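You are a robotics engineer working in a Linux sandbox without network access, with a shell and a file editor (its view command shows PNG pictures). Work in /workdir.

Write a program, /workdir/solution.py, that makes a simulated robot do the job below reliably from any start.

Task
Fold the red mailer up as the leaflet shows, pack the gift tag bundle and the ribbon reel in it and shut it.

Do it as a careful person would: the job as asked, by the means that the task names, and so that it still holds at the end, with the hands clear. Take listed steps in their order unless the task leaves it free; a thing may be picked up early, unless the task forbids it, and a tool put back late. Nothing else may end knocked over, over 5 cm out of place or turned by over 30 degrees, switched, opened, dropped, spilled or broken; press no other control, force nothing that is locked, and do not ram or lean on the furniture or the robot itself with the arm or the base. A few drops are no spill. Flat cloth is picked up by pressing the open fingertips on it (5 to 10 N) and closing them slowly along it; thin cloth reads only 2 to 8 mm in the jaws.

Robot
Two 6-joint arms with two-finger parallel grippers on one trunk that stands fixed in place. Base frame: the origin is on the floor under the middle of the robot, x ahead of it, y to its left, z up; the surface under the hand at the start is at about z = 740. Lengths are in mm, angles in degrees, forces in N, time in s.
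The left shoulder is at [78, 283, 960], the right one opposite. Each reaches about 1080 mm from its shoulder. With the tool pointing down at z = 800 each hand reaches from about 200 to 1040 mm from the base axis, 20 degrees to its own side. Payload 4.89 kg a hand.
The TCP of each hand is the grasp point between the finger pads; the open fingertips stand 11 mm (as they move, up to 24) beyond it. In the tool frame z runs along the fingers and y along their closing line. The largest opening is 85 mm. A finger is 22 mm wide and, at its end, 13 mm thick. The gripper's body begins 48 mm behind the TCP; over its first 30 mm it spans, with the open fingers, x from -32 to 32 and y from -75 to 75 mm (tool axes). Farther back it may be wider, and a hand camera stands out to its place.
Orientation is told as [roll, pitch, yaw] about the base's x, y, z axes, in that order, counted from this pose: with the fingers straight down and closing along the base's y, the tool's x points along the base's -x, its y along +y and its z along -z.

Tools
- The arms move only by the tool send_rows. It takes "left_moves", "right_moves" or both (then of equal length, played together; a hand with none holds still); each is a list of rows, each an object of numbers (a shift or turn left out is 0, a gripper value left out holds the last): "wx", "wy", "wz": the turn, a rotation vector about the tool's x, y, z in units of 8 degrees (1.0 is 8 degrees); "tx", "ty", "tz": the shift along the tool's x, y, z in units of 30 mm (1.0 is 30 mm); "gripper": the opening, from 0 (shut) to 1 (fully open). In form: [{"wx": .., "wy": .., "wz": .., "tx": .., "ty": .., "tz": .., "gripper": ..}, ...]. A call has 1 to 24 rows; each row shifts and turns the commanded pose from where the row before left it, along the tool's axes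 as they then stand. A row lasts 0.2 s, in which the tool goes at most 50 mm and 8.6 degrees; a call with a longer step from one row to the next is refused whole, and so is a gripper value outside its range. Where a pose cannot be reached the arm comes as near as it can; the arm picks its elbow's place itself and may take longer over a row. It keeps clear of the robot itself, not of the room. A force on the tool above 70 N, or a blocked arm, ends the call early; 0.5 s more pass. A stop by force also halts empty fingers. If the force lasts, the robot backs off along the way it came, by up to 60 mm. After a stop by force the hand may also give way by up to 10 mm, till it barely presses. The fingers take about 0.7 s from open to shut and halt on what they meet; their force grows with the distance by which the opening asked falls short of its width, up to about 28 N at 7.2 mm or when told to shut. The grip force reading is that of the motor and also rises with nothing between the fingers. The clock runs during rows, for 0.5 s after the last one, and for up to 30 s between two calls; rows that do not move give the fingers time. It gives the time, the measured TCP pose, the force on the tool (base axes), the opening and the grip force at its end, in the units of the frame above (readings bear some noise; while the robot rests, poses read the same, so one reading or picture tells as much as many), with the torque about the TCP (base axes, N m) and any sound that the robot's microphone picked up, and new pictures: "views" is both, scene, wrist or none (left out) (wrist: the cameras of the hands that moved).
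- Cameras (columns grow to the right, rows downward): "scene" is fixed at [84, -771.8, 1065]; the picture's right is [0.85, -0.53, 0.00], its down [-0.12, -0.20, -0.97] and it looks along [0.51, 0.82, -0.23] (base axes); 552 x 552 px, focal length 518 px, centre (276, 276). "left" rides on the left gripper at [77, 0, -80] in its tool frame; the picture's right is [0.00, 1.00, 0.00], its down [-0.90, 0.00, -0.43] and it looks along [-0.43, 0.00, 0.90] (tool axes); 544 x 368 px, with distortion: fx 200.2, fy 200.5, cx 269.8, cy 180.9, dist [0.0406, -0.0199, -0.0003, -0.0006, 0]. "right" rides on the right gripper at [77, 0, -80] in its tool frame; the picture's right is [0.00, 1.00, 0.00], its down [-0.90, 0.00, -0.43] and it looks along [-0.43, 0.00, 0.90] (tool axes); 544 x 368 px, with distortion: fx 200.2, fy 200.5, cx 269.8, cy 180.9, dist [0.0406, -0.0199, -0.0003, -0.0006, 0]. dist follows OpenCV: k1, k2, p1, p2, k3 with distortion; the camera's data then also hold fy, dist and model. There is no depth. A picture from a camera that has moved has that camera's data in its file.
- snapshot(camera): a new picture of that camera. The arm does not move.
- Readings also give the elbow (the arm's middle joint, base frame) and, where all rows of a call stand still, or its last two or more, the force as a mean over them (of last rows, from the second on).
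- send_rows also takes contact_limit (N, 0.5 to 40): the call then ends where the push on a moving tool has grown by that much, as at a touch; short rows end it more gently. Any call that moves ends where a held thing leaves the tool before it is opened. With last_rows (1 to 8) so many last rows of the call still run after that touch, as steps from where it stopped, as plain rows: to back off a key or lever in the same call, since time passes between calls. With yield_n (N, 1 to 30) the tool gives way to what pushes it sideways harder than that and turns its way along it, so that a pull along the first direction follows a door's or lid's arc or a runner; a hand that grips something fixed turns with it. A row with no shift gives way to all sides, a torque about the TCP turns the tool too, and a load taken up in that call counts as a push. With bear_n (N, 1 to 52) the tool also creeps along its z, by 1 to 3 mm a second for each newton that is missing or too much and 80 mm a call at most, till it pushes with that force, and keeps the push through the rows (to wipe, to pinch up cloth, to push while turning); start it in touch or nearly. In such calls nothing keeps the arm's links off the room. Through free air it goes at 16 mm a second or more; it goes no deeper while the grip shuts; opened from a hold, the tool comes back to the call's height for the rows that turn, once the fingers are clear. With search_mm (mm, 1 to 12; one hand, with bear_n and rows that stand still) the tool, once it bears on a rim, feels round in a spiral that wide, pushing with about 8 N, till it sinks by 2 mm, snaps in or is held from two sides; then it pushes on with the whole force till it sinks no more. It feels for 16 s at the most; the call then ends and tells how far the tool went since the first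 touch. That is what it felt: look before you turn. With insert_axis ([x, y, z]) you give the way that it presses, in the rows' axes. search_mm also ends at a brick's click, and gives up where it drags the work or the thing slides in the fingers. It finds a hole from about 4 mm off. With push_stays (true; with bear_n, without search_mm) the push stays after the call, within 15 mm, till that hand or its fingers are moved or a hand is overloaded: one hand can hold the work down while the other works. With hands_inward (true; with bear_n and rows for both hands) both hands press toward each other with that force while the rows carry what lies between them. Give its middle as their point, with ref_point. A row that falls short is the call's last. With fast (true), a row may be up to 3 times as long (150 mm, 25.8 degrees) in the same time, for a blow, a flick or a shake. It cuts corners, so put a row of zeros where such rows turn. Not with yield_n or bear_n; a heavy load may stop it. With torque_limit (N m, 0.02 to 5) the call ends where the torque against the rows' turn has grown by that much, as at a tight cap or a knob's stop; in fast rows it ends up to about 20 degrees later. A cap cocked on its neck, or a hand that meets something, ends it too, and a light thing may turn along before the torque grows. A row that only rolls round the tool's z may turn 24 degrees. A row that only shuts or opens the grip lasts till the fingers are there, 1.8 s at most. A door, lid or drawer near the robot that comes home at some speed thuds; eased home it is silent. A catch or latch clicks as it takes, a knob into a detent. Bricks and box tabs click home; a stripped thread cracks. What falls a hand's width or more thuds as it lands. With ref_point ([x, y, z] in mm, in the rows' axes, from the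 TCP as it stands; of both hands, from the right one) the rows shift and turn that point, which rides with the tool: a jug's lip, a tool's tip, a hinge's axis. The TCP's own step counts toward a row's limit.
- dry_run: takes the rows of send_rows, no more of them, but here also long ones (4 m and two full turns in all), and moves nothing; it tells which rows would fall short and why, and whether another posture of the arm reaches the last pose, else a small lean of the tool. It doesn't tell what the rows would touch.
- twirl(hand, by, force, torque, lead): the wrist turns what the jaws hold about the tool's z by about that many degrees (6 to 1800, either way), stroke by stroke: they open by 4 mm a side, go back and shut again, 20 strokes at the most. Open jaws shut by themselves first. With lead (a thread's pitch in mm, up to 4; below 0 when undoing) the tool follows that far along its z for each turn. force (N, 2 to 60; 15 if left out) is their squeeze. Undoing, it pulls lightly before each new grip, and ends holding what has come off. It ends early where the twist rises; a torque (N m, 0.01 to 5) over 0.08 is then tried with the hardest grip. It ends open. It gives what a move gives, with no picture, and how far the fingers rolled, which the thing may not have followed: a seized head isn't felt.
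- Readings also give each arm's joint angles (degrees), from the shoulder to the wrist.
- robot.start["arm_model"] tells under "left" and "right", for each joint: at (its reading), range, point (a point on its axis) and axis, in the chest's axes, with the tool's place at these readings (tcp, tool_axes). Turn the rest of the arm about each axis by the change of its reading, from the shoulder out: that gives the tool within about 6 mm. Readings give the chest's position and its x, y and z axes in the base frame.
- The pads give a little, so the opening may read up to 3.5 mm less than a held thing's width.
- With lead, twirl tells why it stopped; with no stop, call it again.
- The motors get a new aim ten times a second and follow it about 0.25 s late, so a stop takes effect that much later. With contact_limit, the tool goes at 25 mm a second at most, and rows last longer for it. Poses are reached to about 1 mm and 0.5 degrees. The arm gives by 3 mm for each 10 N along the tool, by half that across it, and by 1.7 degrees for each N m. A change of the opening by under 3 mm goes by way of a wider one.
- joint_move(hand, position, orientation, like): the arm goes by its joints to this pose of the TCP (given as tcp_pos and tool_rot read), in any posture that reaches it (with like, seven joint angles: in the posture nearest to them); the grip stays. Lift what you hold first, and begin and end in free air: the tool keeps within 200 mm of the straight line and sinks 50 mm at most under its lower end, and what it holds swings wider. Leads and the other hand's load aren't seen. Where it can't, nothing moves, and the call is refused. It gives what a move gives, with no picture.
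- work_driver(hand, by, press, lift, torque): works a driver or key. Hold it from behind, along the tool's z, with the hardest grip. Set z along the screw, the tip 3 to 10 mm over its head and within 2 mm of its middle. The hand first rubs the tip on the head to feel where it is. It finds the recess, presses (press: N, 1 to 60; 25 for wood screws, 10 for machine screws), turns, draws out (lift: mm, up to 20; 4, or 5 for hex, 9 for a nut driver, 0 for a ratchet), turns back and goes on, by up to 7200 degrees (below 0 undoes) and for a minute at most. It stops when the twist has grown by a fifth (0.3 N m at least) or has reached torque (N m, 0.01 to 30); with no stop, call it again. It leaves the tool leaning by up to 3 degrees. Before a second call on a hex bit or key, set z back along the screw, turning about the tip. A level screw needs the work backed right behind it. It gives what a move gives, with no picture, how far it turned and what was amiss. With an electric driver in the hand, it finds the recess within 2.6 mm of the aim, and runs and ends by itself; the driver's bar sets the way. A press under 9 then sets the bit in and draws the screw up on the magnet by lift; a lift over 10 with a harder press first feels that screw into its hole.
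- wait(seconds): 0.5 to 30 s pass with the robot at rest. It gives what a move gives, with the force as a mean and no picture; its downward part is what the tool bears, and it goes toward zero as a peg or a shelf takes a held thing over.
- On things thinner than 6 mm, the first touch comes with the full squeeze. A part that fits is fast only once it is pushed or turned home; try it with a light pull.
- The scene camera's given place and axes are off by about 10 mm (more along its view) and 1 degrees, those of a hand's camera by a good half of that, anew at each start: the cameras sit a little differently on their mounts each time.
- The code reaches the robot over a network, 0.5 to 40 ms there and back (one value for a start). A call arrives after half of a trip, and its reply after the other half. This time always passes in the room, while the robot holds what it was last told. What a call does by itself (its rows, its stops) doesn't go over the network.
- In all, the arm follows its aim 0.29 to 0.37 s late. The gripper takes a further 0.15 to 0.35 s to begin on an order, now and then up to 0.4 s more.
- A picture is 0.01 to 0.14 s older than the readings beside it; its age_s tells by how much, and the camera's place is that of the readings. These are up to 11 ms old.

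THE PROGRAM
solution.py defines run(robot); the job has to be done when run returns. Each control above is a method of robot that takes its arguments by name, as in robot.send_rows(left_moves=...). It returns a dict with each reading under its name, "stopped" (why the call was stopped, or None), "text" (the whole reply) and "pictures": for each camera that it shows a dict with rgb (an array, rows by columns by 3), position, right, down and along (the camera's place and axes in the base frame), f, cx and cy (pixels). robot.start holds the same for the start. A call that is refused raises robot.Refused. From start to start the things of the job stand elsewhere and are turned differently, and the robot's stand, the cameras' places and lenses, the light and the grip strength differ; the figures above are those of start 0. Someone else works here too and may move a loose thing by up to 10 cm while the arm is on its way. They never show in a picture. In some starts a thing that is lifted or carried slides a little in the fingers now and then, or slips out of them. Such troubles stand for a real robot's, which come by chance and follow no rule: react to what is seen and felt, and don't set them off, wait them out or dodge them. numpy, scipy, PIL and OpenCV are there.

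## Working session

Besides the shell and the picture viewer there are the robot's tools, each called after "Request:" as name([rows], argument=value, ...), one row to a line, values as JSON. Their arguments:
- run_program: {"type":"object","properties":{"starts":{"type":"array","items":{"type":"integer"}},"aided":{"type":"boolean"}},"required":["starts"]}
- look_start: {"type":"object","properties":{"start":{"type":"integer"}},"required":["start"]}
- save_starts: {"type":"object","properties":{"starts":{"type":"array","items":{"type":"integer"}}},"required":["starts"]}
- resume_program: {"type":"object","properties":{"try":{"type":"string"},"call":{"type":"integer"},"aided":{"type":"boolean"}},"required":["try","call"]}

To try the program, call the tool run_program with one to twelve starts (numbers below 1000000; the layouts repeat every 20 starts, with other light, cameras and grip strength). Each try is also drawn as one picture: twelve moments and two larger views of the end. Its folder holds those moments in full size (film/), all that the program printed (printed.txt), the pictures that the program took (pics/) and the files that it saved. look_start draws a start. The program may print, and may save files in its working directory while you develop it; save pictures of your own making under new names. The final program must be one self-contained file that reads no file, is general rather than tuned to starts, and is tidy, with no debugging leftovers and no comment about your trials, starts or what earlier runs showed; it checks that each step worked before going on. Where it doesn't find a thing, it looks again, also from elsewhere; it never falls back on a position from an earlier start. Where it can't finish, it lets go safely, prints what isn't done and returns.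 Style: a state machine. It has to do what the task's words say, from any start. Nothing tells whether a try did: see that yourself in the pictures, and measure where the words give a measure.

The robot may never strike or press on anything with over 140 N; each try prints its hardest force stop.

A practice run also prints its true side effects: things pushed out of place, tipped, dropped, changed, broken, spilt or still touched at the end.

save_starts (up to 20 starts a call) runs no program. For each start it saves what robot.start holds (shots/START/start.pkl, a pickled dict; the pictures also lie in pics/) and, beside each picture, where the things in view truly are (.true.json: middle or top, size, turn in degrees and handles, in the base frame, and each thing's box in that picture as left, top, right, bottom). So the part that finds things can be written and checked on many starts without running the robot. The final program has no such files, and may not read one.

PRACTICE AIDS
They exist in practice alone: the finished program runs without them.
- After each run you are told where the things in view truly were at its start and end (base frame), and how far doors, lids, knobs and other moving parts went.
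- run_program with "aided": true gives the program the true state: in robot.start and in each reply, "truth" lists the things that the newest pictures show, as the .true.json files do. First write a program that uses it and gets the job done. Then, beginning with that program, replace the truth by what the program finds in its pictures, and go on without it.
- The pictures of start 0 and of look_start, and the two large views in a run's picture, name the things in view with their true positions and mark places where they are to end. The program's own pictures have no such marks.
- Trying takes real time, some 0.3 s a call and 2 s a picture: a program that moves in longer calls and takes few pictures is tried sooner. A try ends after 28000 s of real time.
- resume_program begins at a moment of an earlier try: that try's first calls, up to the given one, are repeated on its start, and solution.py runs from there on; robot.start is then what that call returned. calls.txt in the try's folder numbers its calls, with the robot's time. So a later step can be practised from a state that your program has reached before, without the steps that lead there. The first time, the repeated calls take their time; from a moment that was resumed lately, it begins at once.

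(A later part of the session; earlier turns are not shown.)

View /workdir/my/a.png

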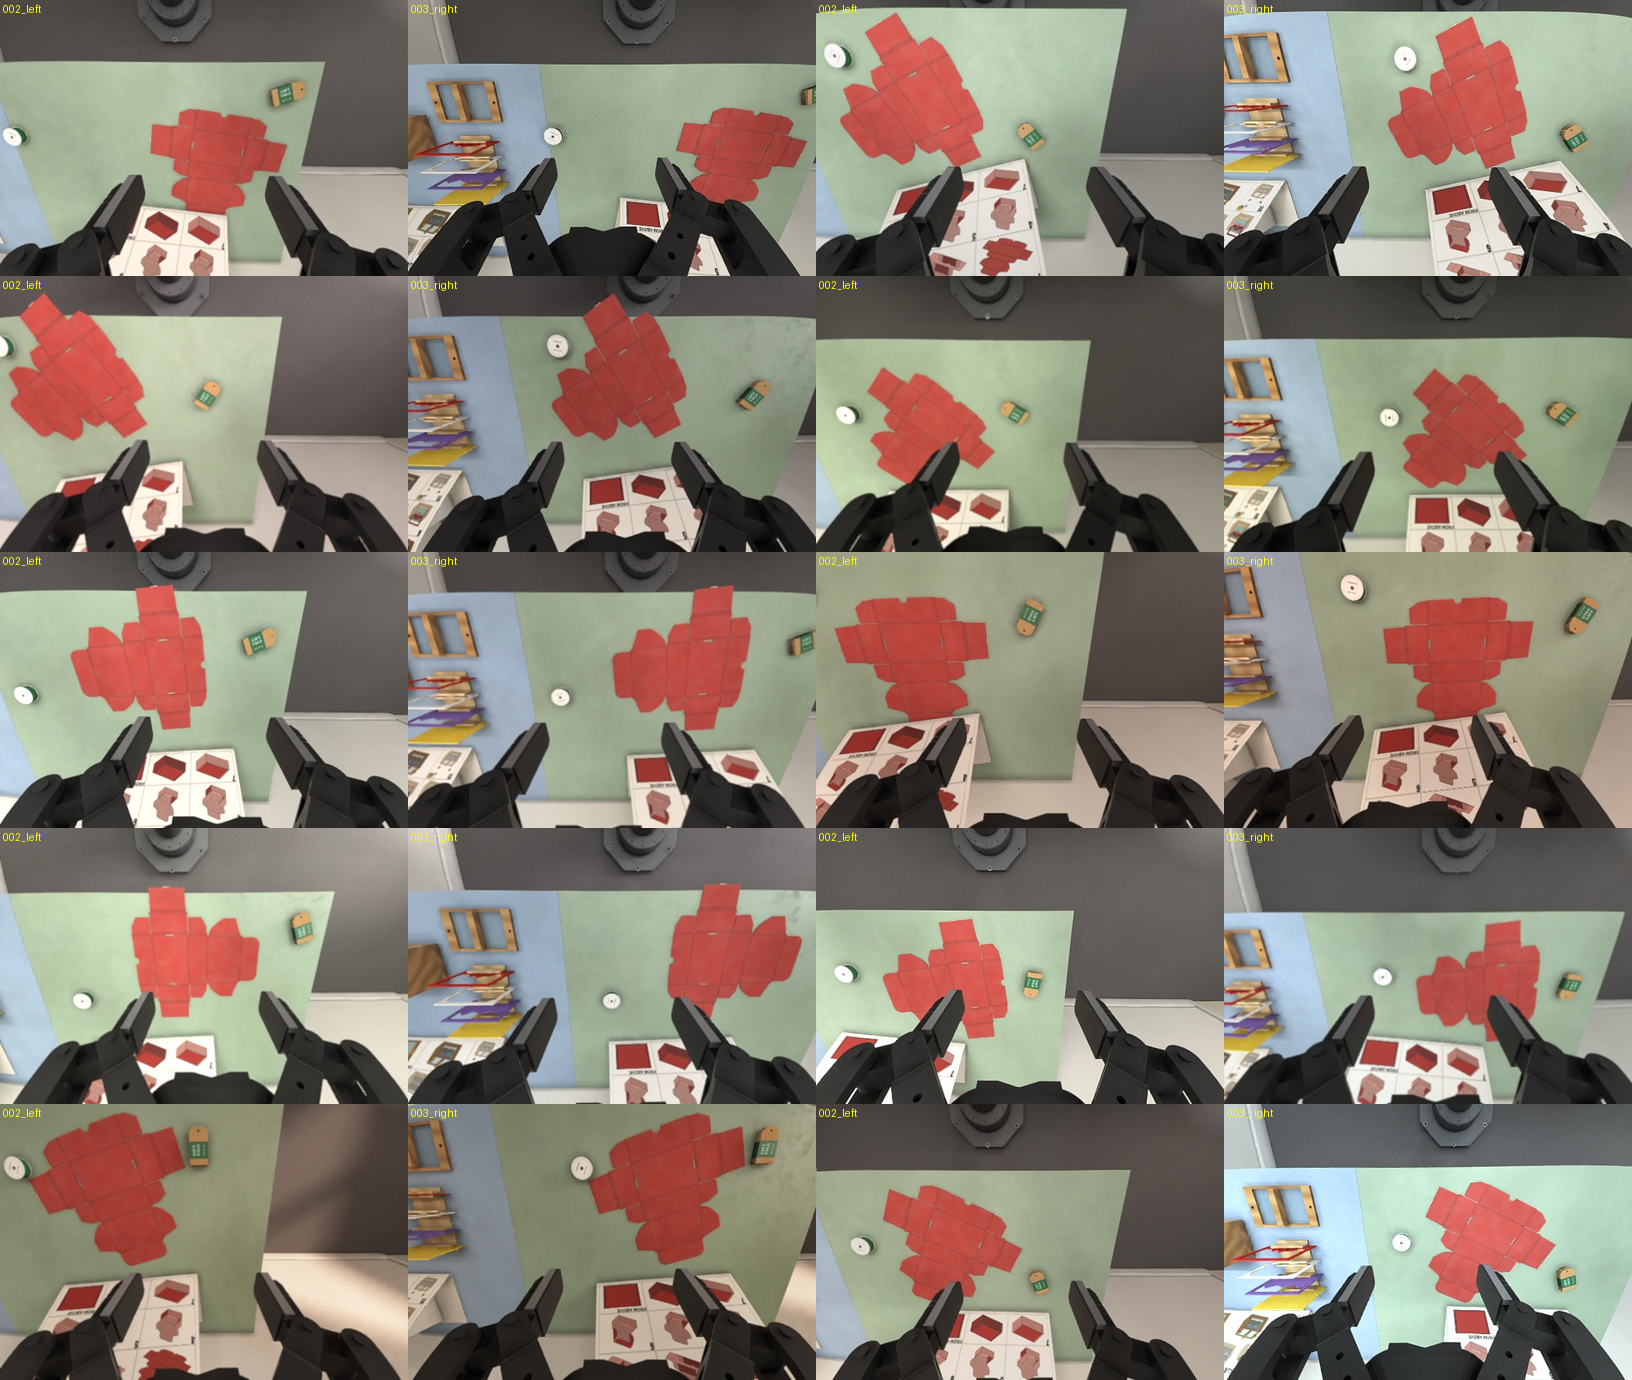

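```bash
cd /workdir; ls; ls src my runs; wc -l src/* my/*.py; cat src/a_geom.py
```

```text
my
pics
runs
shots
solution.py
src
start0
my:
a.png
b.png
bundle.pkl
bundle.py
c.png
cam.py
check.py
e1.py
e2.py
layouts.py
lib.py
list_truth.py
mean.png
mod.py
mont.py
scenes0.png
scenes1.png
t1.py
t2.py

runs:
002_start15
003_start17
004_start17
005_start17
006_start17
007_start17
008_start17
009_start17
010_start17
011_start17
012_start20
012_start21
012_start22
012_start23
012_start24
012_start25
012_start26
012_start27
012_start28
012_start29

src:
a_geom.py
b_vision.py
c_rig.py
d_job.py
  114 src/a_geom.py
  196 src/b_vision.py
  129 src/c_rig.py
   40 src/d_job.py
   72 my/bundle.py
   26 my/cam.py
  105 my/check.py
   22 my/e1.py
   23 my/e2.py
    1 my/layouts.py
  105 my/lib.py
   12 my/list_truth.py
   21 my/mod.py
   12 my/mont.py
   13 my/t1.py
   29 my/t2.py
  920 total
from collections import namedtuple

import cv2
import numpy as np
from scipy.ndimage import map_coordinates
from scipy.spatial.transform import Rotation

HANDS = ("left", "right")
SIDE = {"left": -1, "right": 1}
OTHER = {"left": "right", "right": "left"}


def vec(*values):
    return np.array(values, float)


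def sin(degrees):
    return np.sin(np.radians(degrees))


def cos(degrees):
    return np.cos(np.radians(degrees))


def wrap(degrees):
    return (degrees + 180) % 360 - 180


def turn(axis, degrees):
    axis = np.eye(3)["xyz".index(axis)] if isinstance(axis, str) else vec(*axis)
    return cv2.Rodrigues(axis / np.linalg.norm(axis) * np.radians(degrees))[0]


# ------------------------------------------------------------------------------------------------ the mailer
# Mailer frame: origin on the table under the middle of the base, X to the right, Y toward the lid, Z up.
CARD = 1.6
WALL_Y, LID_Y, FLAP_Y = 50.9, 108.3, 207.8
SIDE_X, TOP_X, INNER_X, EDGE_X = 80.9, 137.9, 142.7, 198.3
EAR_X, WING_X, WING_EDGE_X = 78.5, 72.5, 121.4


def panel_table():
    """name -> (parent, point on the crease, crease axis, outline in the flat blank)"""
    def symmetric(half):
        return half + [(-x, y) for x, y in reversed(half) if x]

    ear = [(EAR_X, 52.7), (120.8, 52.7), (125.4, 57.7), (125.4, 90.6), (100.5, 105), (EAR_X, 106.6)]
    wing = [(WING_X, 110.5), (81, 112), (89, 115.3), (97, 121), (105, 129), (113.5, 140), (WING_EDGE_X, 152.4),
            (WING_EDGE_X, 185.8), (WING_X, 203.3)]
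    front = [(0, -97.5), (7.4, -100.6), (10.5, -108.2), (EAR_X, -108.2), (EAR_X, -WALL_Y)]
    flap = [(68.3, FLAP_Y), (68.3, 237.3), (66.2, 247.3), (57.5, 256.5), (46.8, 259.2)]
    table = {
        "base": (None, None, None, symmetric([(SIDE_X, -WALL_Y), (SIDE_X, WALL_Y)])),
        "front": ("base", (0, -WALL_Y), (-1, 0), symmetric(front)),
        "back": ("base", (0, WALL_Y), (1, 0), symmetric([(EAR_X, WALL_Y), (EAR_X, LID_Y)])),
        "lid": ("back", (0, LID_Y), (1, 0), symmetric([(WING_X, LID_Y), (WING_X, FLAP_Y)])),
        "flap": ("lid", (0, FLAP_Y), (1, 0), symmetric(flap)),
    }
    for hand, s in SIDE.items():
        for name, parent, outline in (
                ("front ear", "front", [(x, -y) for x, y in ear]),
                ("back ear", "back", ear),
                ("outer", "base", [(SIDE_X, -52.2), (TOP_X, -52.2), (TOP_X, 52.2), (SIDE_X, 52.2)]),
                ("top", f"{hand} outer", [(TOP_X, -48.8), (INNER_X, -48.8), (INNER_X, 48.8), (TOP_X, 48.8)]),
                ("inner", f"{hand} top", [(INNER_X, -48.7), (EDGE_X, -45.8), (EDGE_X, 45.8), (INNER_X, 48.7)]),
                ("wing", "lid", wing)):
            table[f"{hand} {name}"] = (parent, (s * outline[0][0], 0), (0, -s), [(s * x, y) for x, y in outline])
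    return table


PANELS = panel_table()


class Mailer:
    """Where the mailer is (x, y, z, yaw) and how far each of its creases is folded, in degrees."""

    def __init__(self, x, y, z, yaw):
        self.state = {"x": x, "y": y, "z": z, "yaw": yaw, **{name: 0.0 for name in PANELS if name != "base"}}

    def __getitem__(self, key):
        return self.state[key]

    def but(self, changes):
        other = Mailer(0, 0, 0, 0)
        other.state = {**self.state, **changes}
        return other

    @property
    def origin(self):
        return vec(self["x"], self["y"], self["z"])

    @property
    def axes(self):
        return turn("z", self["yaw"])

    def to_world(self, points):
        return np.asarray(points, float) @ self.axes.T + self.origin

    def to_local(self, points):
        return (np.asarray(points, float) - self.origin) @ self.axes

    def frames(self):
        """name -> (R, t), which take a point of the flat blank to where it now is in the base frame."""
        frames = {"base": (self.axes, self.origin)}
        for name, (parent, point, axis, _) in PANELS.items():
            if parent:
                R, t = frames[parent]
                fold, pivot = turn((*axis, 0), self[name]), vec(*point, CARD / 2)
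                frames[name] = (R @ fold, t + R @ (pivot - fold @ pivot))
        return frames

    def outlines(self):
        return {name: np.array([(x, y, CARD / 2) for x, y in PANELS[name][3]]) @ R.T + t
                for name, (R, t) in self.frames().items()}
```

```bash
cd /workdir; cat src/b_vision.py src/c_rig.py src/d_job.py
```

```text
# ------------------------------------------------------------------------------------------------ seeing
MAX_SLANT = 1.65  # squared tangent of the widest angle at which the lens model is trusted


class View:
    """A hand camera's picture. `mount` (3 shifts in mm, 3 turns in degrees) corrects the camera's given pose."""

    def __init__(self, hand, picture, mount):
        self.hand, self.picture = hand, picture
        self.rgb = np.asarray(picture["rgb"], np.float32)
        self.remount(mount)

    def remount(self, mount):
        u, _, vt = np.linalg.svd(np.array([self.picture[key] for key in ("right", "down", "along")], float).T)
        self.position = vec(*self.picture["position"]) + u @ vt @ mount[:3]
        self.axes = u @ vt @ cv2.Rodrigues(np.radians(mount[3:]))[0]

    def project(self, points):
        """Pixels of base-frame points, and whether each is in the picture."""
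        c = self.picture
        local = (np.asarray(points, float) - self.position) @ self.axes
        depth = np.maximum(local[..., 2], 1)
        x, y = local[..., 0] / depth, local[..., 1] / depth
        slant = x * x + y * y
        k1, k2, p1, p2, k3 = c.get("dist", np.zeros(5))
        r2 = np.minimum(slant, 2.2)
        radial = 1 + r2 * (k1 + r2 * (k2 + r2 * k3))
        u = c["f"] * (x * radial + 2 * p1 * x * y + p2 * (r2 + 2 * x * x)) + c["cx"]
        v = c.get("fy", c["f"]) * (y * radial + p1 * (r2 + 2 * y * y) + 2 * p2 * x * y) + c["cy"]
        rows, columns = self.rgb.shape[:2]
        seen = (slant < MAX_SLANT) & (u > 1) & (u < columns - 2) & (v > 1) & (v < rows - 2)
        return np.stack([u, v], -1), seen

    def colours(self, pixels):
        return np.stack([map_coordinates(self.rgb[..., i], [pixels[..., 1], pixels[..., 0]], order=1, mode="nearest")
                         for i in range(3)], -1)

    def colours_at(self, points):
        pixels, seen = self.project(points)
        return self.colours(pixels), seen


def redness(rgb):
    return (rgb[..., 0] - rgb[..., 1]) / (rgb[..., 0] + rgb[..., 1] + 20)


def is_red(rgb):
    return (redness(rgb) > 0.33) & (rgb[..., 2] < 1.25 * rgb[..., 1] + 12)


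def is_mat(rgb):
    r, g, b = np.moveaxis(rgb, -1, 0)
    return (g > 55) & (g > 1.07 * b) & (g > 0.99 * r) & (g < 1.5 * r)


class Ground:
    """A grid over the table plane, on which pictures from several places are laid together."""
    CELL = 3.0
    CORNER = vec(150, -750)

    def __init__(self, z):
        xs, ys = self.CORNER[0] + np.arange(350) * self.CELL, self.CORNER[1] + np.arange(500) * self.CELL
        self.points = np.stack([*np.meshgrid(xs, ys, indexing="ij"), np.full((len(xs), len(ys)), z)], -1)

    def pixels(self, points):
        """Base-frame points as OpenCV points of the grid."""
        return np.round((np.asarray(points)[..., :2] - self.CORNER) / self.CELL).astype(np.int32)[..., ::-1].copy()


def find_blank(views, z):
    """The flat blank's rough pose: where its shape best covers the red that is seen on the table plane."""
    ground = Ground(z)
    red = other = 0
    for view in views:
        rgb, seen = view.colours_at(ground.points)
        red, other = red + (seen & is_red(rgb)), other + (seen & ~is_red(rgb) & (rgb.max(-1) > 90))
    evidence = ((red - other) / np.maximum(red + other, 1)).astype(np.float32)
    half, best = 100, (0.55, None)
    for yaw in range(-180, 180, 4):
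        shape = np.zeros((2 * half + 1,) * 2, np.uint8)
        for outline in Mailer(0, 0, 0, yaw).outlines().values():
            cv2.fillPoly(shape, [np.round(outline[:, 1::-1] / ground.CELL + half).astype(np.int32)], 1)
        border = cv2.dilate(shape, np.ones((11, 11), np.uint8)) - shape
        core = shape - cv2.erode(shape, np.ones((11, 11), np.uint8))
        kernel = (shape / shape.sum() + core / core.sum() - border / border.sum()).astype(np.float32) / 3
        score = cv2.filter2D(evidence, -1, kernel, borderType=cv2.BORDER_CONSTANT)
        cell = np.unravel_index(score.argmax(), score.shape)
        if score[cell] > best[0]:
            best = (score[cell], Mailer(*ground.points[cell], yaw))
    return best[1]


def edge_table():
    """Points along the panels' outlines in the flat blank: panel name, point and outward normal of each."""
    names, points, normals = [], [], []
    for name, (_, _, _, outline) in PANELS.items():
        corners = np.array([(x, y, CARD / 2) for x, y in outline])
        sense = np.sign(cv2.contourArea(corners[:, :2].astype(np.float32), oriented=True))
        for a, b in zip(corners, np.roll(corners, -1, 0)):
            length = np.linalg.norm(b - a)
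            count = int(length / 4)
            for along in (np.arange(count) + 0.5) / max(count, 1):
                point = a + (b - a) * along
                if not (abs(point[0]) > EDGE_X - 1 and abs(point[1]) < 12):
                    names.append(name)
                    points.append(point)
                    normals.append(sense * np.cross(b - a, (0, 0, 1)) / length)
    return np.array(names), np.array(points), np.array(normals)


EDGE_PANELS, EDGE_POINTS, EDGE_NORMALS = edge_table()
EDGES_OF = {name: np.flatnonzero(EDGE_PANELS == name) for name in PANELS}


def edges(mailer):
    """The outline points in the base frame, with their outward normals and their panels' normals."""
    points, outward, faces = np.empty((3, *EDGE_POINTS.shape))
    for name, (R, t) in mailer.frames().items():
        own = EDGES_OF[name]
        points[own], outward[own], faces[own] = EDGE_POINTS[own] @ R.T + t, EDGE_NORMALS[own] @ R.T, R[:, 2]
    return points, outward, faces


def silhouette(view, mailer):
    mask = np.zeros(view.rgb.shape[:2], np.uint8)
    for outline in mailer.outlines().values():
        dense = np.concatenate([np.linspace(a, b, 6) for a, b in zip(outline, np.roll(outline, -1, 0))])
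        cv2.fillPoly(mask, [np.round(np.clip(view.project(dense)[0], -2000, 2000) * 8).astype(np.int32)], 1, shift=3)
    return mask


Match = namedtuple("Match", "index lift pixel normal")


def match_edges(view, mailer, reach):
    """Pairs points of the mailer's silhouette with the red border seen within `reach` pixels of each."""
    points, outward, faces = edges(mailer)
    lift = np.sign(((view.position - points) * faces).sum(1))[:, None] * CARD / 2
    points = points + lift * faces
    pixel, seen = view.project(points)
    tangent = view.project(points + np.cross(faces, outward))[0] - pixel
    normal = tangent[:, ::-1] * (1, -1) / (np.linalg.norm(tangent, axis=1)[:, None] + 1e-9)
    normal *= np.sign(((view.project(points + outward)[0] - pixel) * normal).sum(1))[:, None]
    mask = silhouette(view, mailer)

    def covered(offset):
        return map_coordinates(mask, (pixel + offset * normal).T[::-1], order=0, mode="nearest") > 0

    index = np.flatnonzero(seen & covered(-3) & ~covered(2) & ~covered(4))
    steps = np.arange(-reach - 3, reach + 3.1, 0.5)
    rgb = view.colours(pixel[index, None] + steps[:, None] * normal[index, None])
    red, each = rgb[..., 0] - rgb[..., 1], np.arange(len(index))
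    drop = (red[:, 4:-8] - red[:, 8:-4]) * (is_red(rgb[:, :-12]) & (redness(rgb[:, 12:]) < 0.1))
    at = (drop * (1 - 0.4 * np.abs(steps[6:-6]) / reach)).argmax(1) + 6
    inside, outside = red[each, at - 6], red[each, at + 6]
    share = sum(red[each, at + k] - outside for k in range(-5, 6)) / np.maximum(inside - outside, 1)
    found = pixel[index] + (steps[at] + (share - 5.5) / 2)[:, None] * normal[index]
    good = (drop[each, at - 6] > 15) & (rgb[each, at + 6, 1] > 1.25 * rgb[each, at - 6, 1] + 8)
    return Match(index[good], lift[index[good]], found[good], normal[index[good]])


def fit_mailer(views, mailer, spread, mounts=None, reaches=(14, 10, 7, 5, 4, 3, 3)):
    """Fits the values named in `spread` (name -> how far it may be off) to the pictures, and `mounts` if given.

    Returns the fitted mailer and the number of edge points that agree with it."""
    keys, hands = list(spread), list(mounts or ())
    start = np.concatenate([[mailer[key] for key in keys], *(mounts[hand] for hand in hands)])
    prior = 1 / np.concatenate([list(spread.values()), [6, 6, 6, 0.7, 0.7, 0.7] * len(hands)])

    def apply(values):
        for hand, mount in zip(hands, values[len(keys):].reshape(-1, 6)):
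            mounts[hand] = mount.copy()
        for view in views if hands else ():
            view.remount(mounts[view.hand])
        return mailer.but(dict(zip(keys, values)))

    def errors(values):
        points, _, faces = edges(apply(values))
        return np.concatenate([((view.project(points[m.index] + m.lift * faces[m.index])[0] - m.pixel) * m.normal).sum(1)
                               for view, m in zip(views, matches)])

    values = start.copy()
    for reach in reaches:
        matches = [match_edges(view, apply(values), reach) for view in views]
        error = errors(values)
        slope = np.stack([(errors(values + 0.01 * unit) - error) / 0.01 for unit in np.eye(len(values))], 1)
        step = np.zeros(len(values))
        for _ in range(8):
            weight = 1 / (1 + ((error + slope @ step) / (reach / 4)) ** 2)
            step = -np.linalg.solve(slope.T @ (slope * weight[:, None]) + np.diag(prior ** 2),
                                    slope.T @ (error * weight) + prior ** 2 * (values - start))
        values = values + step
    agreeing = int((np.abs(errors(values)) < 1.2).sum())
    return apply(values), agreeing


# ------------------------------------------------------------------------------------------------ moving
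Pose = namedtuple("Pose", "position axes opening")
DOWN = np.diag([-1.0, 1, -1])
WIDEST = 85.0
GIVE = vec(0.15, 0.15, 0.3)  # mm for each newton, along the tool's axes
PAD_X, PAD_Y = 11.0, 6.5  # half the width of a pad, and its thickness


class Trouble(Exception):
    """A step did not work."""


def tip_length(opening):
    """How far the fingertips stand beyond the TCP."""
    return float(np.interp(opening, [0, 20, 42.5, 60, 75, 85], [24.3, 24.3, 22.5, 19.3, 15, 11]))


def hand_pose(frame, point, camera=-90, lean=0, toward=0, opening=0, offset=(0, 0)):
    """The pose with the fingertips at `point` of `frame`.

    The hand's camera stands out along the heading `camera`; then the hand leans by `lean` to the heading `toward`.
    `offset` (tool x, y) picks a point of the tips' plane other than its middle."""
    axes = frame.axes @ turn((-sin(toward), cos(toward), 0), lean) @ turn("z", camera + 180) @ DOWN
    return Pose(frame.to_world(point) - axes @ vec(*offset, tip_length(opening)), axes, opening)


def shifted(pose, shift, opening=None):
    return Pose(pose.position + shift, pose.axes, pose.opening if opening is None else opening)


def raised(pose, height, opening=None):
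    return shifted(pose, vec(0, 0, height), opening)


def tip_of(pose):
    return pose.position + pose.axes[:, 2] * tip_length(pose.opening)


class Arms:
    """Both arms. Turns paths of poses into the rows that the robot takes, and keeps track of what was ordered."""

    def __init__(self, robot):
        self.robot, self.reading = robot, robot.start
        self.aim = {}
        for hand in HANDS:
            self.aim[hand] = self.pose(hand)._replace(opening=min(WIDEST, max(0.0, self.opening(hand))))

    def opening(self, hand):
        return self.reading[f"{hand}_opening"]

    def force(self, hand):
        return vec(*self.reading.get(f"{hand}_mean force", self.reading[f"{hand}_force"]))

    def pose(self, hand):
        axes = Rotation.from_euler("xyz", self.reading[f"{hand}_tool_rot"], degrees=True).as_matrix() @ DOWN
        return Pose(vec(*self.reading[f"{hand}_tcp_pos"]), axes, self.opening(hand))

    def tip(self, hand):
        return tip_of(self.pose(hand))

    def sync(self, hand):
        """Takes the order that the hand follows from where it is and how far its load bends it."""
        position, axes, _ = self.pose(hand)
        force = self.force(hand)
        if np.linalg.norm(force) > 3:
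            position = position - axes @ (GIVE * (force @ axes))
        self.aim[hand] = Pose(position, axes, self.aim[hand].opening)

    def move(self, paths, step=45, spin=8, hold=0, **options):
        """Leads each hand of `paths` (hand -> poses) through its poses; returns why it was stopped, if it was."""
        paths = {hand: [path] if isinstance(path, Pose) else list(path) for hand, path in paths.items()}
        poses = {hand: [self.aim[hand]] for hand in paths}
        for i in range(max(map(len, paths.values()))):
            legs = {hand: (poses[hand][-1], path[min(i, len(path) - 1)]) for hand, path in paths.items()}
            turns = {hand: Rotation.from_matrix(a.axes.T @ b.axes).as_rotvec() for hand, (a, b) in legs.items()}
            count = max(max(np.linalg.norm(b.position - a.position) / step,
                            np.degrees(np.linalg.norm(turns[hand])) / spin, 1) for hand, (a, b) in legs.items())
            for share in np.linspace(0, 1, int(np.ceil(count - 1e-6)) + 1)[1:]:
                for hand, (a, b) in legs.items():
                    poses[hand].append(Pose(a.position + share * (b.position - a.position),
                                            a.axes @ cv2.Rodrigues(share * turns[hand])[0], b.opening))
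        rows = {hand: [self.row(a, b) for a, b in zip(path, path[1:] + path[-1:] * hold)] +
                [{"tx": 0.0}] * max(hold - 1, 0) for hand, path in poses.items()}
        total = len(next(iter(rows.values())))
        for first in range(0, total, 24):
            self.reading = self.robot.send_rows(**{f"{hand}_moves": rows[hand][first:first + 24] for hand in rows},
                                                **options)
            for hand, path in poses.items():
                self.aim[hand] = path[min(first + 24, len(path) - 1)]
                if self.reading["stopped"] or "bear_n" in options:
                    self.sync(hand)
            if self.reading["stopped"]:
                break
        return self.reading["stopped"]

    @staticmethod
    def row(a, b):
        shift = (b.position - a.position) @ a.axes / 30
        spin = Rotation.from_matrix(a.axes.T @ b.axes).as_rotvec(degrees=True) / 8
        row = {key: round(float(value), 6) for key, value in zip(("tx", "ty", "tz", "wx", "wy", "wz"), (*shift, *spin))}
        if b.opening != a.opening:
            row["gripper"] = float(np.clip(b.opening / WIDEST, 0, 1))
        return row

    def go(self, paths, **options):
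        """A move that nothing should stop."""
        stopped = self.move(paths, **options)
        if stopped:
            raise Trouble(f"the arm was stopped: {stopped}")

    def feel(self, hand, shift, limit=2.5, step=1.2):
        """Creeps by `shift` and tells whether the hand touched something on the way."""
        return bool(self.move({hand: shifted(self.aim[hand], shift)}, step=step, contact_limit=limit))

    def press(self, hand, force):
        """Presses straight down with `force` and keeps doing so."""
        axis = [float(a) for a in vec(0, 0, -1) @ self.aim[hand].axes]
        self.go({hand: self.aim[hand]}, hold=3, bear_n=force, push_stays=True, insert_axis=axis)

    def grip(self, hand, opening):
        self.go({hand: self.aim[hand]._replace(opening=opening)})

    def wait(self, seconds):
        self.reading = self.robot.wait(seconds=seconds)

    def picture(self, hand):
        return self.robot.snapshot(camera=hand)["pictures"][hand]


# ------------------------------------------------------------------------------------------------ the job
TABLE_Z = 740.0
FACING = -90  # the mailer's yaw with its front wall toward the robot


def bench(x, y):
    """A frame on the table with the axes of a mailer that faces the robot."""
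    return Mailer(x, y, TABLE_Z, FACING)


class Job:
    def __init__(self, robot):
        self.arms = Arms(robot)
        self.mounts = {hand: np.zeros(6) for hand in HANDS}
        self.mailer = None

    def look(self, poses):
        """Moves the hands of `poses` and takes a picture with each."""
        self.arms.go(poses, hold=2)
        return [View(hand, self.arms.picture(hand), self.mounts[hand]) for hand in poses]

    def survey(self):
        frame = bench(570, 0)
        views = self.look({hand: hand_pose(frame, (190 * s, 0, 330), lean=8, toward=90, opening=WIDEST)
                           for hand, s in SIDE.items()})
        self.mailer = find_blank(views, TABLE_Z)
        frame = bench(*self.mailer.to_world((0, 50, 0))[:2])
        for x, y, camera, lean in ((125, -10, -90, 10), (110, -20, -10, 0)):
            views += self.look({hand: hand_pose(frame, (x * s, y, 160), 90 - s * (90 - camera), lean, 90, WIDEST)
                                for hand, s in SIDE.items()})
        self.mailer, count = fit_mailer(views, self.mailer, {"x": 20, "y": 20, "yaw": 5}, self.mounts,
                                        (20, 14, 10, 7, 5, 4, 3, 3))
        print(self.mailer.origin, self.mailer["yaw"], count, self.mounts)


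def run(robot):
    np.set_printoptions(precision=1, suppress=True)
    Job(robot).survey()
```

```bash
cd /workdir; cat my/mod.py my/check.py my/layouts.py my/lib.py
```

```text
import glob,os,sys,json
import numpy as np
from PIL import Image
np.set_printoptions(precision=2,suppress=True,linewidth=200)
exec(compile(''.join(open(f).read() for f in sorted(glob.glob('/workdir/src/[a-d]_*.py'))),'src','exec'))
def pic(base):
    base=base[:-4] if base.endswith('.png') else base
    c=json.load(open(base+'.json')); c['rgb']=np.array(Image.open(base+'.png').convert('RGB')); return c
def view(f,mounts=None):
    h='left' if 'left' in os.path.basename(f) else 'right'
    return View(h,pic(f),np.array(mounts[h]) if mounts else np.zeros(6))
def overlay(v,m,s=2):
    im=cv2.resize(v.rgb.astype(np.uint8),None,fx=s,fy=s,interpolation=cv2.INTER_CUBIC)
    p,ok=v.project(edges(m)[0])
    for q in p[ok]: cv2.circle(im,tuple(np.round((q+.5)*s-.5).astype(int).tolist()),1,(0,255,255),-1)
    return im
def save(ims,cols=2,f='/workdir/my/a.png'):
    ims=list(ims); H=max(i.shape[0] for i in ims); W=max(i.shape[1] for i in ims)
    ims=[np.pad(i,((0,H-i.shape[0]),(0,W-i.shape[1]),(0,0))) for i in ims]
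    while len(ims)%cols: ims.append(ims[0]*0)
    Image.fromarray(np.vstack([np.hstack(ims[i:i+cols]) for i in range(0,len(ims),cols)])).save(f)
exec(open('/workdir/my/mod.py').read())
import pickle
AM=pickle.load(open('/workdir/shots/17/start.pkl','rb'))['arm_model']
J=[0,1,3,4,5,6]
def fk(h,q):
    m=AM[h]; R,t=np.eye(3),np.zeros(3); out=[]
    for k,j in enumerate(J):
        p=np.array(m['point'][j])+[0,0,960]; F=turn(m['axis'][j],q[k]-m['at'][j]+1e-12)
        R,t=R@F,t+R@(p-F@p); out.append((R,t))
    return R@(np.array(m['tcp'])+[0,0,960])+t,R@np.array(m['tool_axes']),out
def ik(h,pose,q=None):
    q=np.array([AM[h]['at'][j] for j in J]) if q is None else q.copy()
    for i in range(60):
        p,R,fr=fk(h,q); e=np.r_[pose.position-p,Rotation.from_matrix(pose.axes@R.T).as_rotvec()*300]
        if np.linalg.norm(e)<.2: break
        Jm=np.zeros((6,6))
        for k,j in enumerate(J):
            a=fr[k][0]@np.array(AM[h]['axis'][j]); o=fr[k][0]@(np.array(AM[h]['point'][j])+[0,0,960])+fr[k][1]
            Jm[:,k]=np.r_[np.cross(a,p-o),a*300]
        d=np.degrees(Jm.T@np.linalg.solve(Jm@Jm.T+100*np.eye(6),e)); q+=d*min(1,12/np.abs(d).max())
    return q,np.linalg.norm(e)
def margin(h,q): 
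    r=np.array([AM[h]['range'][j] for j in J]); return np.minimum(q-r[:,0],r[:,1]-q).min()
def capsules(h,q):
    fr=fk(h,q)[2]; P=np.array(AM[h]['point'])+[0,0,960]; s=1 if h=='left' else -1; Y=vec(0,s,0)
    C=[('upper',1,P[1],P[3]-131*Y,56),('elbow',1,P[3]-170*Y,P[3],56),('fore',2,P[3],P[4],45),('w1',3,P[4]+15*Y,P[5]+30*Y,42),('w2',4,P[5]-vec(18,0,0),P[5]+vec(60,0,0),42),('w3',4,P[6]+vec(0,0,118),P[6]+vec(0,0,20),42)]
    return [(n,fr[k][0]@a+fr[k][1],fr[k][0]@b+fr[k][1],r) for n,k,a,b,r in C]
def boxes(o):
    h=o/2; tz=tip_length(o); B=[]
    for s in(1,-1):
        B+=[('pad',(-11,11),(s*h,s*(h+6.5)),(tz-37.5,tz)),('back',(-7.5,7.5),(s*(h+6.5),s*(h+12.5)),(tz-39,tz-5.5)),
            ('lobe',(-13.5,13.5),(s*(h+5),s*(h+30)),(tz-55,tz-39)),('knuckle',(-19.5,19.5),(s*(h*.8+3),s*(h+18)),(tz-62,tz-42)),
            ('link',(-13.5,13.5),(s*58,s*75),(-93,-30))]
    B+=[('palm',(-20,20),(-40,40),(-60,-44)),('body',(-32,32),(-60,60),(-90,-55)),('cyl',(-38,38),(-38,38),(-150,-85)),('box',(-50,-30),(-20,20),(-115,-70)),('cam',(65,98),(-18,18),(-112,-73))]
    return [(n,np.array([sorted(x),sorted(y),sorted(z)])) for n,x,y,z in B]
def box_pts(b,d=6):
    g=[np.linspace(a,c,max(2,int((c-a)/d)+1)) for a,c in b]; return np.stack(np.meshgrid(*g),-1).reshape(-1,3)
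def box_dist(P,b):
    q=np.abs(P-b.mean(1))-(b[:,1]-b[:,0])/2
    return np.linalg.norm(np.maximum(q,0),axis=-1)+np.minimum(q.max(-1),0)
PP={}
for n,(_,_,_,o) in PANELS.items():
    o=np.array(o,np.float32); lo,hi=o.min(0),o.max(0)
    G=[(x,y) for x in np.arange(lo[0],hi[0],2.5) for y in np.arange(lo[1],hi[1],2.5) if cv2.pointPolygonTest(o,(float(x),float(y)),False)>0]
    G+=[tuple(p) for a,b in zip(o,np.roll(o,-1,0)) for p in np.linspace(a,b,int(np.linalg.norm(b-a)/1.5)+2)]
    PP[n]=np.c_[np.array(G),np.full(len(G),.8)]
def ab(n): return n if ' ' not in n else n[0].upper()+n[n.index(' '):].replace(' ','_')
def near(pose,m,lim=6):
    out={}; B=boxes(pose.opening)
    for n,(R,t) in m.frames().items():
        P=(PP[n]@R.T+t-pose.position)@pose.axes
        if np.linalg.norm(P,axis=1).min()>175: continue
        for k,b in B:
            d=box_dist(P,b).min()-.8
            if d<lim: out[k+':'+ab(n)]=min(d,out.get(k+':'+ab(n),99))
    for k,b in B:
        d=(box_pts(b,1e3)@pose.axes.T+pose.position)[:,2].min()-m['z']
        if d<lim: out[k+':table']=min(d,out.get(k+':table',99))
    return out
def cloud(h,pose,q):
    P=[np.c_[box_pts(b,12)@pose.axes.T+pose.position,np.zeros(len(box_pts(b,12)))] for k,b in boxes(pose.opening)]; N=sum([[k]*len(p) for (k,b),p in zip(boxes(pose.opening),P)],[])
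    for n,a,b,r in capsules(h,q): P.append(np.c_[np.linspace(a,b,10),np.full(10,r)]); N+=[n]*10
    return np.vstack(P),N
from scipy.spatial.distance import cdist
def arm_gap(c1,c2):
    D=cdist(c1[0][:,:3],c2[0][:,:3])-c1[0][:,3:]-c2[0][:,3]; i,j=np.unravel_index(D.argmin(),D.shape); return D[i,j],c1[1][i]+'/'+c2[1][j]
def leaf_gap(c,foot):
    P=c[0]; dx=P[:,0]-foot; dz=P[:,2]-740; t=np.clip(dx*.589+dz*.808,0,328); d=np.hypot(dx-t*.589,dz-t*.808)*np.where((dx*.808-dz*.589>0)&(t<328),-1,1)-P[:,3]; return d.min(),c[1][d.argmin()]
Q={}
def report(tag,m,lim=5,foot=290,**poses):
    o=f'{tag}:'; C={}
    for h,p in poses.items():
        q,e=ik(h,p,Q.get(h)); Q[h]=q; C[h]=cloud(h,p,q); n=near(p,m,lim)
        o+=f' [{h[0].upper()} '+' '.join(f'{k}={v:.0f}' for k,v in sorted(n.items(),key=lambda a:a[1])[:6])
        if e>1 or margin(h,q)<12 or min(abs(q[4]),180-abs(q[4]))<25: o+=f' IK e{e:.0f} q{np.round(q).astype(int).tolist()}'
        g=leaf_gap(C[h],m['x']+foot); low=(C[h][0][:,2]-C[h][0][:,3])[-60:].min()-740
        if g[0]<30: o+=f' leaf:{g[1]}={g[0]:.0f}'
        if low<70: o+=f' armlow={low:.0f}'
        o+=']'
    if len(C)==2:
        g=arm_gap(*C.values())
        if g[0]<45: o+=f' ARMS {g[1]}={g[0]:.0f}'
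    print(o)
def draw(m,poses,dirs=((-90,0),(0,0),(-90,90)),s=1.3,c=(0,20,70),size=520):
    ims=[]
    for az,el in dirs:
        n=m.axes@vec(cos(az)*cos(el),sin(az)*cos(el),sin(el)); r=m.axes@vec(-sin(az),cos(az),0); u=np.cross(n,r); o=m.to_world(c); F=[]
        for k,P in m.outlines().items(): F.append((P,(225,90,80)))
        for h,p in poses.items():
            for k,b in boxes(p.opening):
                P=box_pts(b,1e3)@p.axes.T+p.position
                for f in((0,1,3,2),(4,5,7,6),(0,1,5,4),(2,3,7,6),(0,2,6,4),(1,3,7,5)): F.append((P[list(f)],(120,140,200) if h=='left' else (120,190,140)))
        im=np.full((size,size,3),255,np.uint8)
        for P,col in sorted(F,key=lambda f:(f[0]@n).mean()):
            q=np.round(np.c_[(P-o)@r,-(P-o)@u]*s+size/2).astype(np.int32); ov=im.copy(); cv2.fillPoly(ov,[q],col); im=cv2.addWeighted(ov,.55,im,.45,0); cv2.polylines(im,[q],True,(0,0,0),1)
        ims.append(im)
    return ims
def A(m,**k):
    ch={}
    for n,v in k.items():
        n=n.replace('_',' ')
        if n in PANELS: ch[n]=v
        elif n[:2] in('L ','R '): ch[('left ' if n[0]=='L' else 'right ')+n[2:]]=v
        else: ch.update({f'{h} {n}':v for h in HANDS})
    return m.but(ch)
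LAY=[(680,227,-99),(554,-49,-155),(540,-125,-148),(682,-59,-132),(585,80,-175),(514,-97,-88),(631,94,0),(718,35,-174),(459,-51,-72),(620,6,-116),(511,-78,-152),(485,-163,-96),(420,60,-35),(589,-81,-153),(536,14,-55),(592,114,-73),(563,-152,-59),(630,-1,-81),(515,26,-136),(547,45,152)]
import numpy as np, json
from scipy.spatial.transform import Rotation as Rot
np.set_printoptions(precision=1,suppress=True,linewidth=200)
R0=np.diag([-1.,1,-1])
def rot(ax,deg):
    ax={'x':[1,0,0],'y':[0,1,0],'z':[0,0,1]}[ax] if isinstance(ax,str) else ax
    ax=np.array(ax,float); return Rot.from_rotvec(ax/np.linalg.norm(ax)*np.radians(deg)).as_matrix()
def rpy(r,p,y): return Rot.from_euler('xyz',[r,p,y],degrees=True).as_matrix()@R0
def V(*a): return np.array(a,float)
def tipz(g):
    o=g*85; return float(np.sqrt(57.2**2-(o/2-6)**2*1.0)-32.5) if False else float(np.interp(o,[0,20,42.5,60,75,85],[24.3,24.3,22.5,19.3,15,11]))
PIV={'front wall':(0,-50.9),'back wall':(0,50.9),'left outer wall':(-80.9,0),'right outer wall':(80.9,0)}
class Rig:
    def __init__(s,robot):
        s.r=robot; s.rd=robot.start; s.cmd={}; s.g={}; s.T={}; s.n=0
        for h in('left','right'): s.cmd[h]=s.aim(h); s.g[h]=min(1,max(0,s.rd[h+'_opening']/85))
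        s.truth()
    def meas(s,h): return np.array(s.rd[h+'_tcp_pos']),rpy(*s.rd[h+'_tool_rot'])
    def aim(s,h):
        p,R=s.meas(h); f=V(*s.rd.get(h+'_mean force',s.rd[h+'_force']))
        if np.linalg.norm(f)<3: return p,R
        return p-R@(V(.15,.15,.3)*(R.T@f)),R
    def free(s,h,dz=15,**k):
        s.shift(h,(0,0,dz+np.linalg.norm(s.aim(h)[0]-s.meas(h)[0])),hold=2,show=False,**k); s.cmd[h]=s.aim(h)
    def truth(s,rd=None):
        rd=rd or s.rd
        s.seen=set()
        for t in rd.get('truth',[]) or []:
            n=t['name'].replace('red mailer ',''); s.T[n]=t; s.seen.add(n)
    def frame(s):
        m=s.T['red mailer']; c=V(*m['centre']); c[2]=740
        s.o=c; s.M=rot('z',m['yaw'])
    def W(s,p): return s.o+s.M@V(*p)
    def L(s,p): return s.M.T@(V(*p)-s.o)
    def tool(s,cam,lean=(0,0)):
        "cam: heading (deg, mailer frame) of the camera side; lean: (deg, heading) to which the body leans"
        R=rot('z',cam+180)@R0
        a,hd=lean
        return s.M@rot([-np.sin(np.radians(hd)),np.cos(np.radians(hd)),0],a)@R
    def at(s,p,R,off=None,g=0):
        "pose with the tool point off (default: tip middle) at mailer point p"
        off=V(0,0,tipz(g)) if off is None else V(*off)
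        return (s.W(p)-R@off,R,g)
    def path(s,left=None,right=None,mm=45,deg=8,hold=0,tag='',show=True,**k):
        P={h:w for h,w in(('left',left),('right',right)) if w is not None}
        P={h:(w if isinstance(w,list) else [w]) for h,w in P.items()}
        N=max(len(w) for w in P.values())
        cur={h:(*s.cmd[h],s.g[h]) for h in P}; seq={h:[] for h in P}
        for i in range(N):
            tg={h:w[min(i,len(w)-1)] for h,w in P.items()}
            n=1
            for h in P:
                n=max(n,np.ceil(np.linalg.norm(tg[h][0]-cur[h][0])/mm-1e-6),np.ceil(np.degrees(Rot.from_matrix(cur[h][1].T@tg[h][1]).magnitude())/deg-1e-6))
            n=int(n)
            for h in P:
                p,R,g=cur[h]; p1,R1,g1=tg[h]; g1=g if g1 is None else g1
                rv=Rot.from_matrix(R.T@R1).as_rotvec()
                for j in range(1,n+1): seq[h].append((p+(p1-p)*j/n,R@Rot.from_rotvec(rv*j/n).as_matrix(),g+(g1-g)*j/n))
                cur[h]=(p1,R1,g1)
        for h in P: seq[h]+=[seq[h][-1]]*hold
        n=len(next(iter(seq.values())))
        for a in range(0,n,24):
            mv={}
            for h in P:
                p,R=s.cmd[h]; rows=[]
                for p1,R1,g in seq[h][a:a+24]:
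                    t=R.T@(p1-p)/30; w=np.degrees(Rot.from_matrix(R.T@R1).as_rotvec())/8
                    r=dict(tx=t[0],ty=t[1],tz=t[2],wx=w[0],wy=w[1],wz=w[2]); r={x:round(float(v),6) for x,v in r.items()}
                    if abs(g-s.g[h])>1e-6: r['gripper']=float(min(1,max(0,g))); s.g[h]=g
                    rows.append(r); p,R=p1,R1
                s.cmd[h]=(p,R); mv[h+'_moves']=rows
            kk=dict(k)
            if a+24<n: kk.pop('views',None)
            s.rd=s.r.send_rows(**mv,**kk); s.n+=1; s.truth()
            if s.rd['stopped'] or 'bear_n' in k or 'yield_n' in k:
                for h in P: s.cmd[h]=s.aim(h)
            if s.rd['stopped']: break
        if show: s.show(tag,list(P))
        return s.rd
    def F(s,h): return s.M.T@V(*s.rd.get(h+'_mean force',s.rd[h+'_force']))
    def tip(s,h):
        p,R=s.meas(h); return s.L(p+R@V(0,0,tipz(s.rd[h+'_opening']/85)))
    def show(s,tag,hs=('left','right')):
        o=f"#{s.n} {s.rd['time']:.0f}s {tag}"
        for h in hs:
            o+=f" | {h[0].upper()} tip{s.tip(h)} F{s.F(h)} o{s.rd[h+'_opening']:.0f}"
            e=np.linalg.norm(s.meas(h)[0]-s.cmd[h][0])
            if e>2.5: o+=f' ERR{e:.0f}'
        if s.rd['stopped']: o+=' STOP '+s.rd['stopped'][:70]
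        for l in s.rd['text'].split('\n'):
            if 'sound' in l or 'short' in l or 'heard' in l: o+=' ['+l[:120]+']'
        print(o+' '+s.angles())
    def angles(s):
        ab=lambda n:''.join(w[0] for w in n.split()).upper()
        o=' '.join(f"{ab(n)}={s.T[n]['now']:.0f}" for n in sorted(s.seen) if 'now' in s.T[n] and abs(s.T[n]['now'])>.9)
        if 'red mailer' in s.T:
            m=s.T['red mailer']; o+=f" M{s.L(m['centre'])} y{m['yaw']:.0f} t{m['tilt']}"
        return o
    def snap(s,cam):
        rd=s.r.snapshot(camera=cam); s.n+=1; s.truth(rd); print('  snap',cam,s.angles()); return rd
    def shift(s,h,d,**k):
        p,R=s.cmd[h]; return s.path(**{h:(p+s.M@V(*d),R,None)},**k)
    def press(s,h,n=15,d=(0,0,-1),rows=4,**k):
        ax=s.cmd[h][1].T@s.M@V(*d)
        return s.path(**{h:(*s.cmd[h],None)},hold=rows,bear_n=n,push_stays=True,insert_axis=[float(a) for a in ax],tag='press',**k)
```

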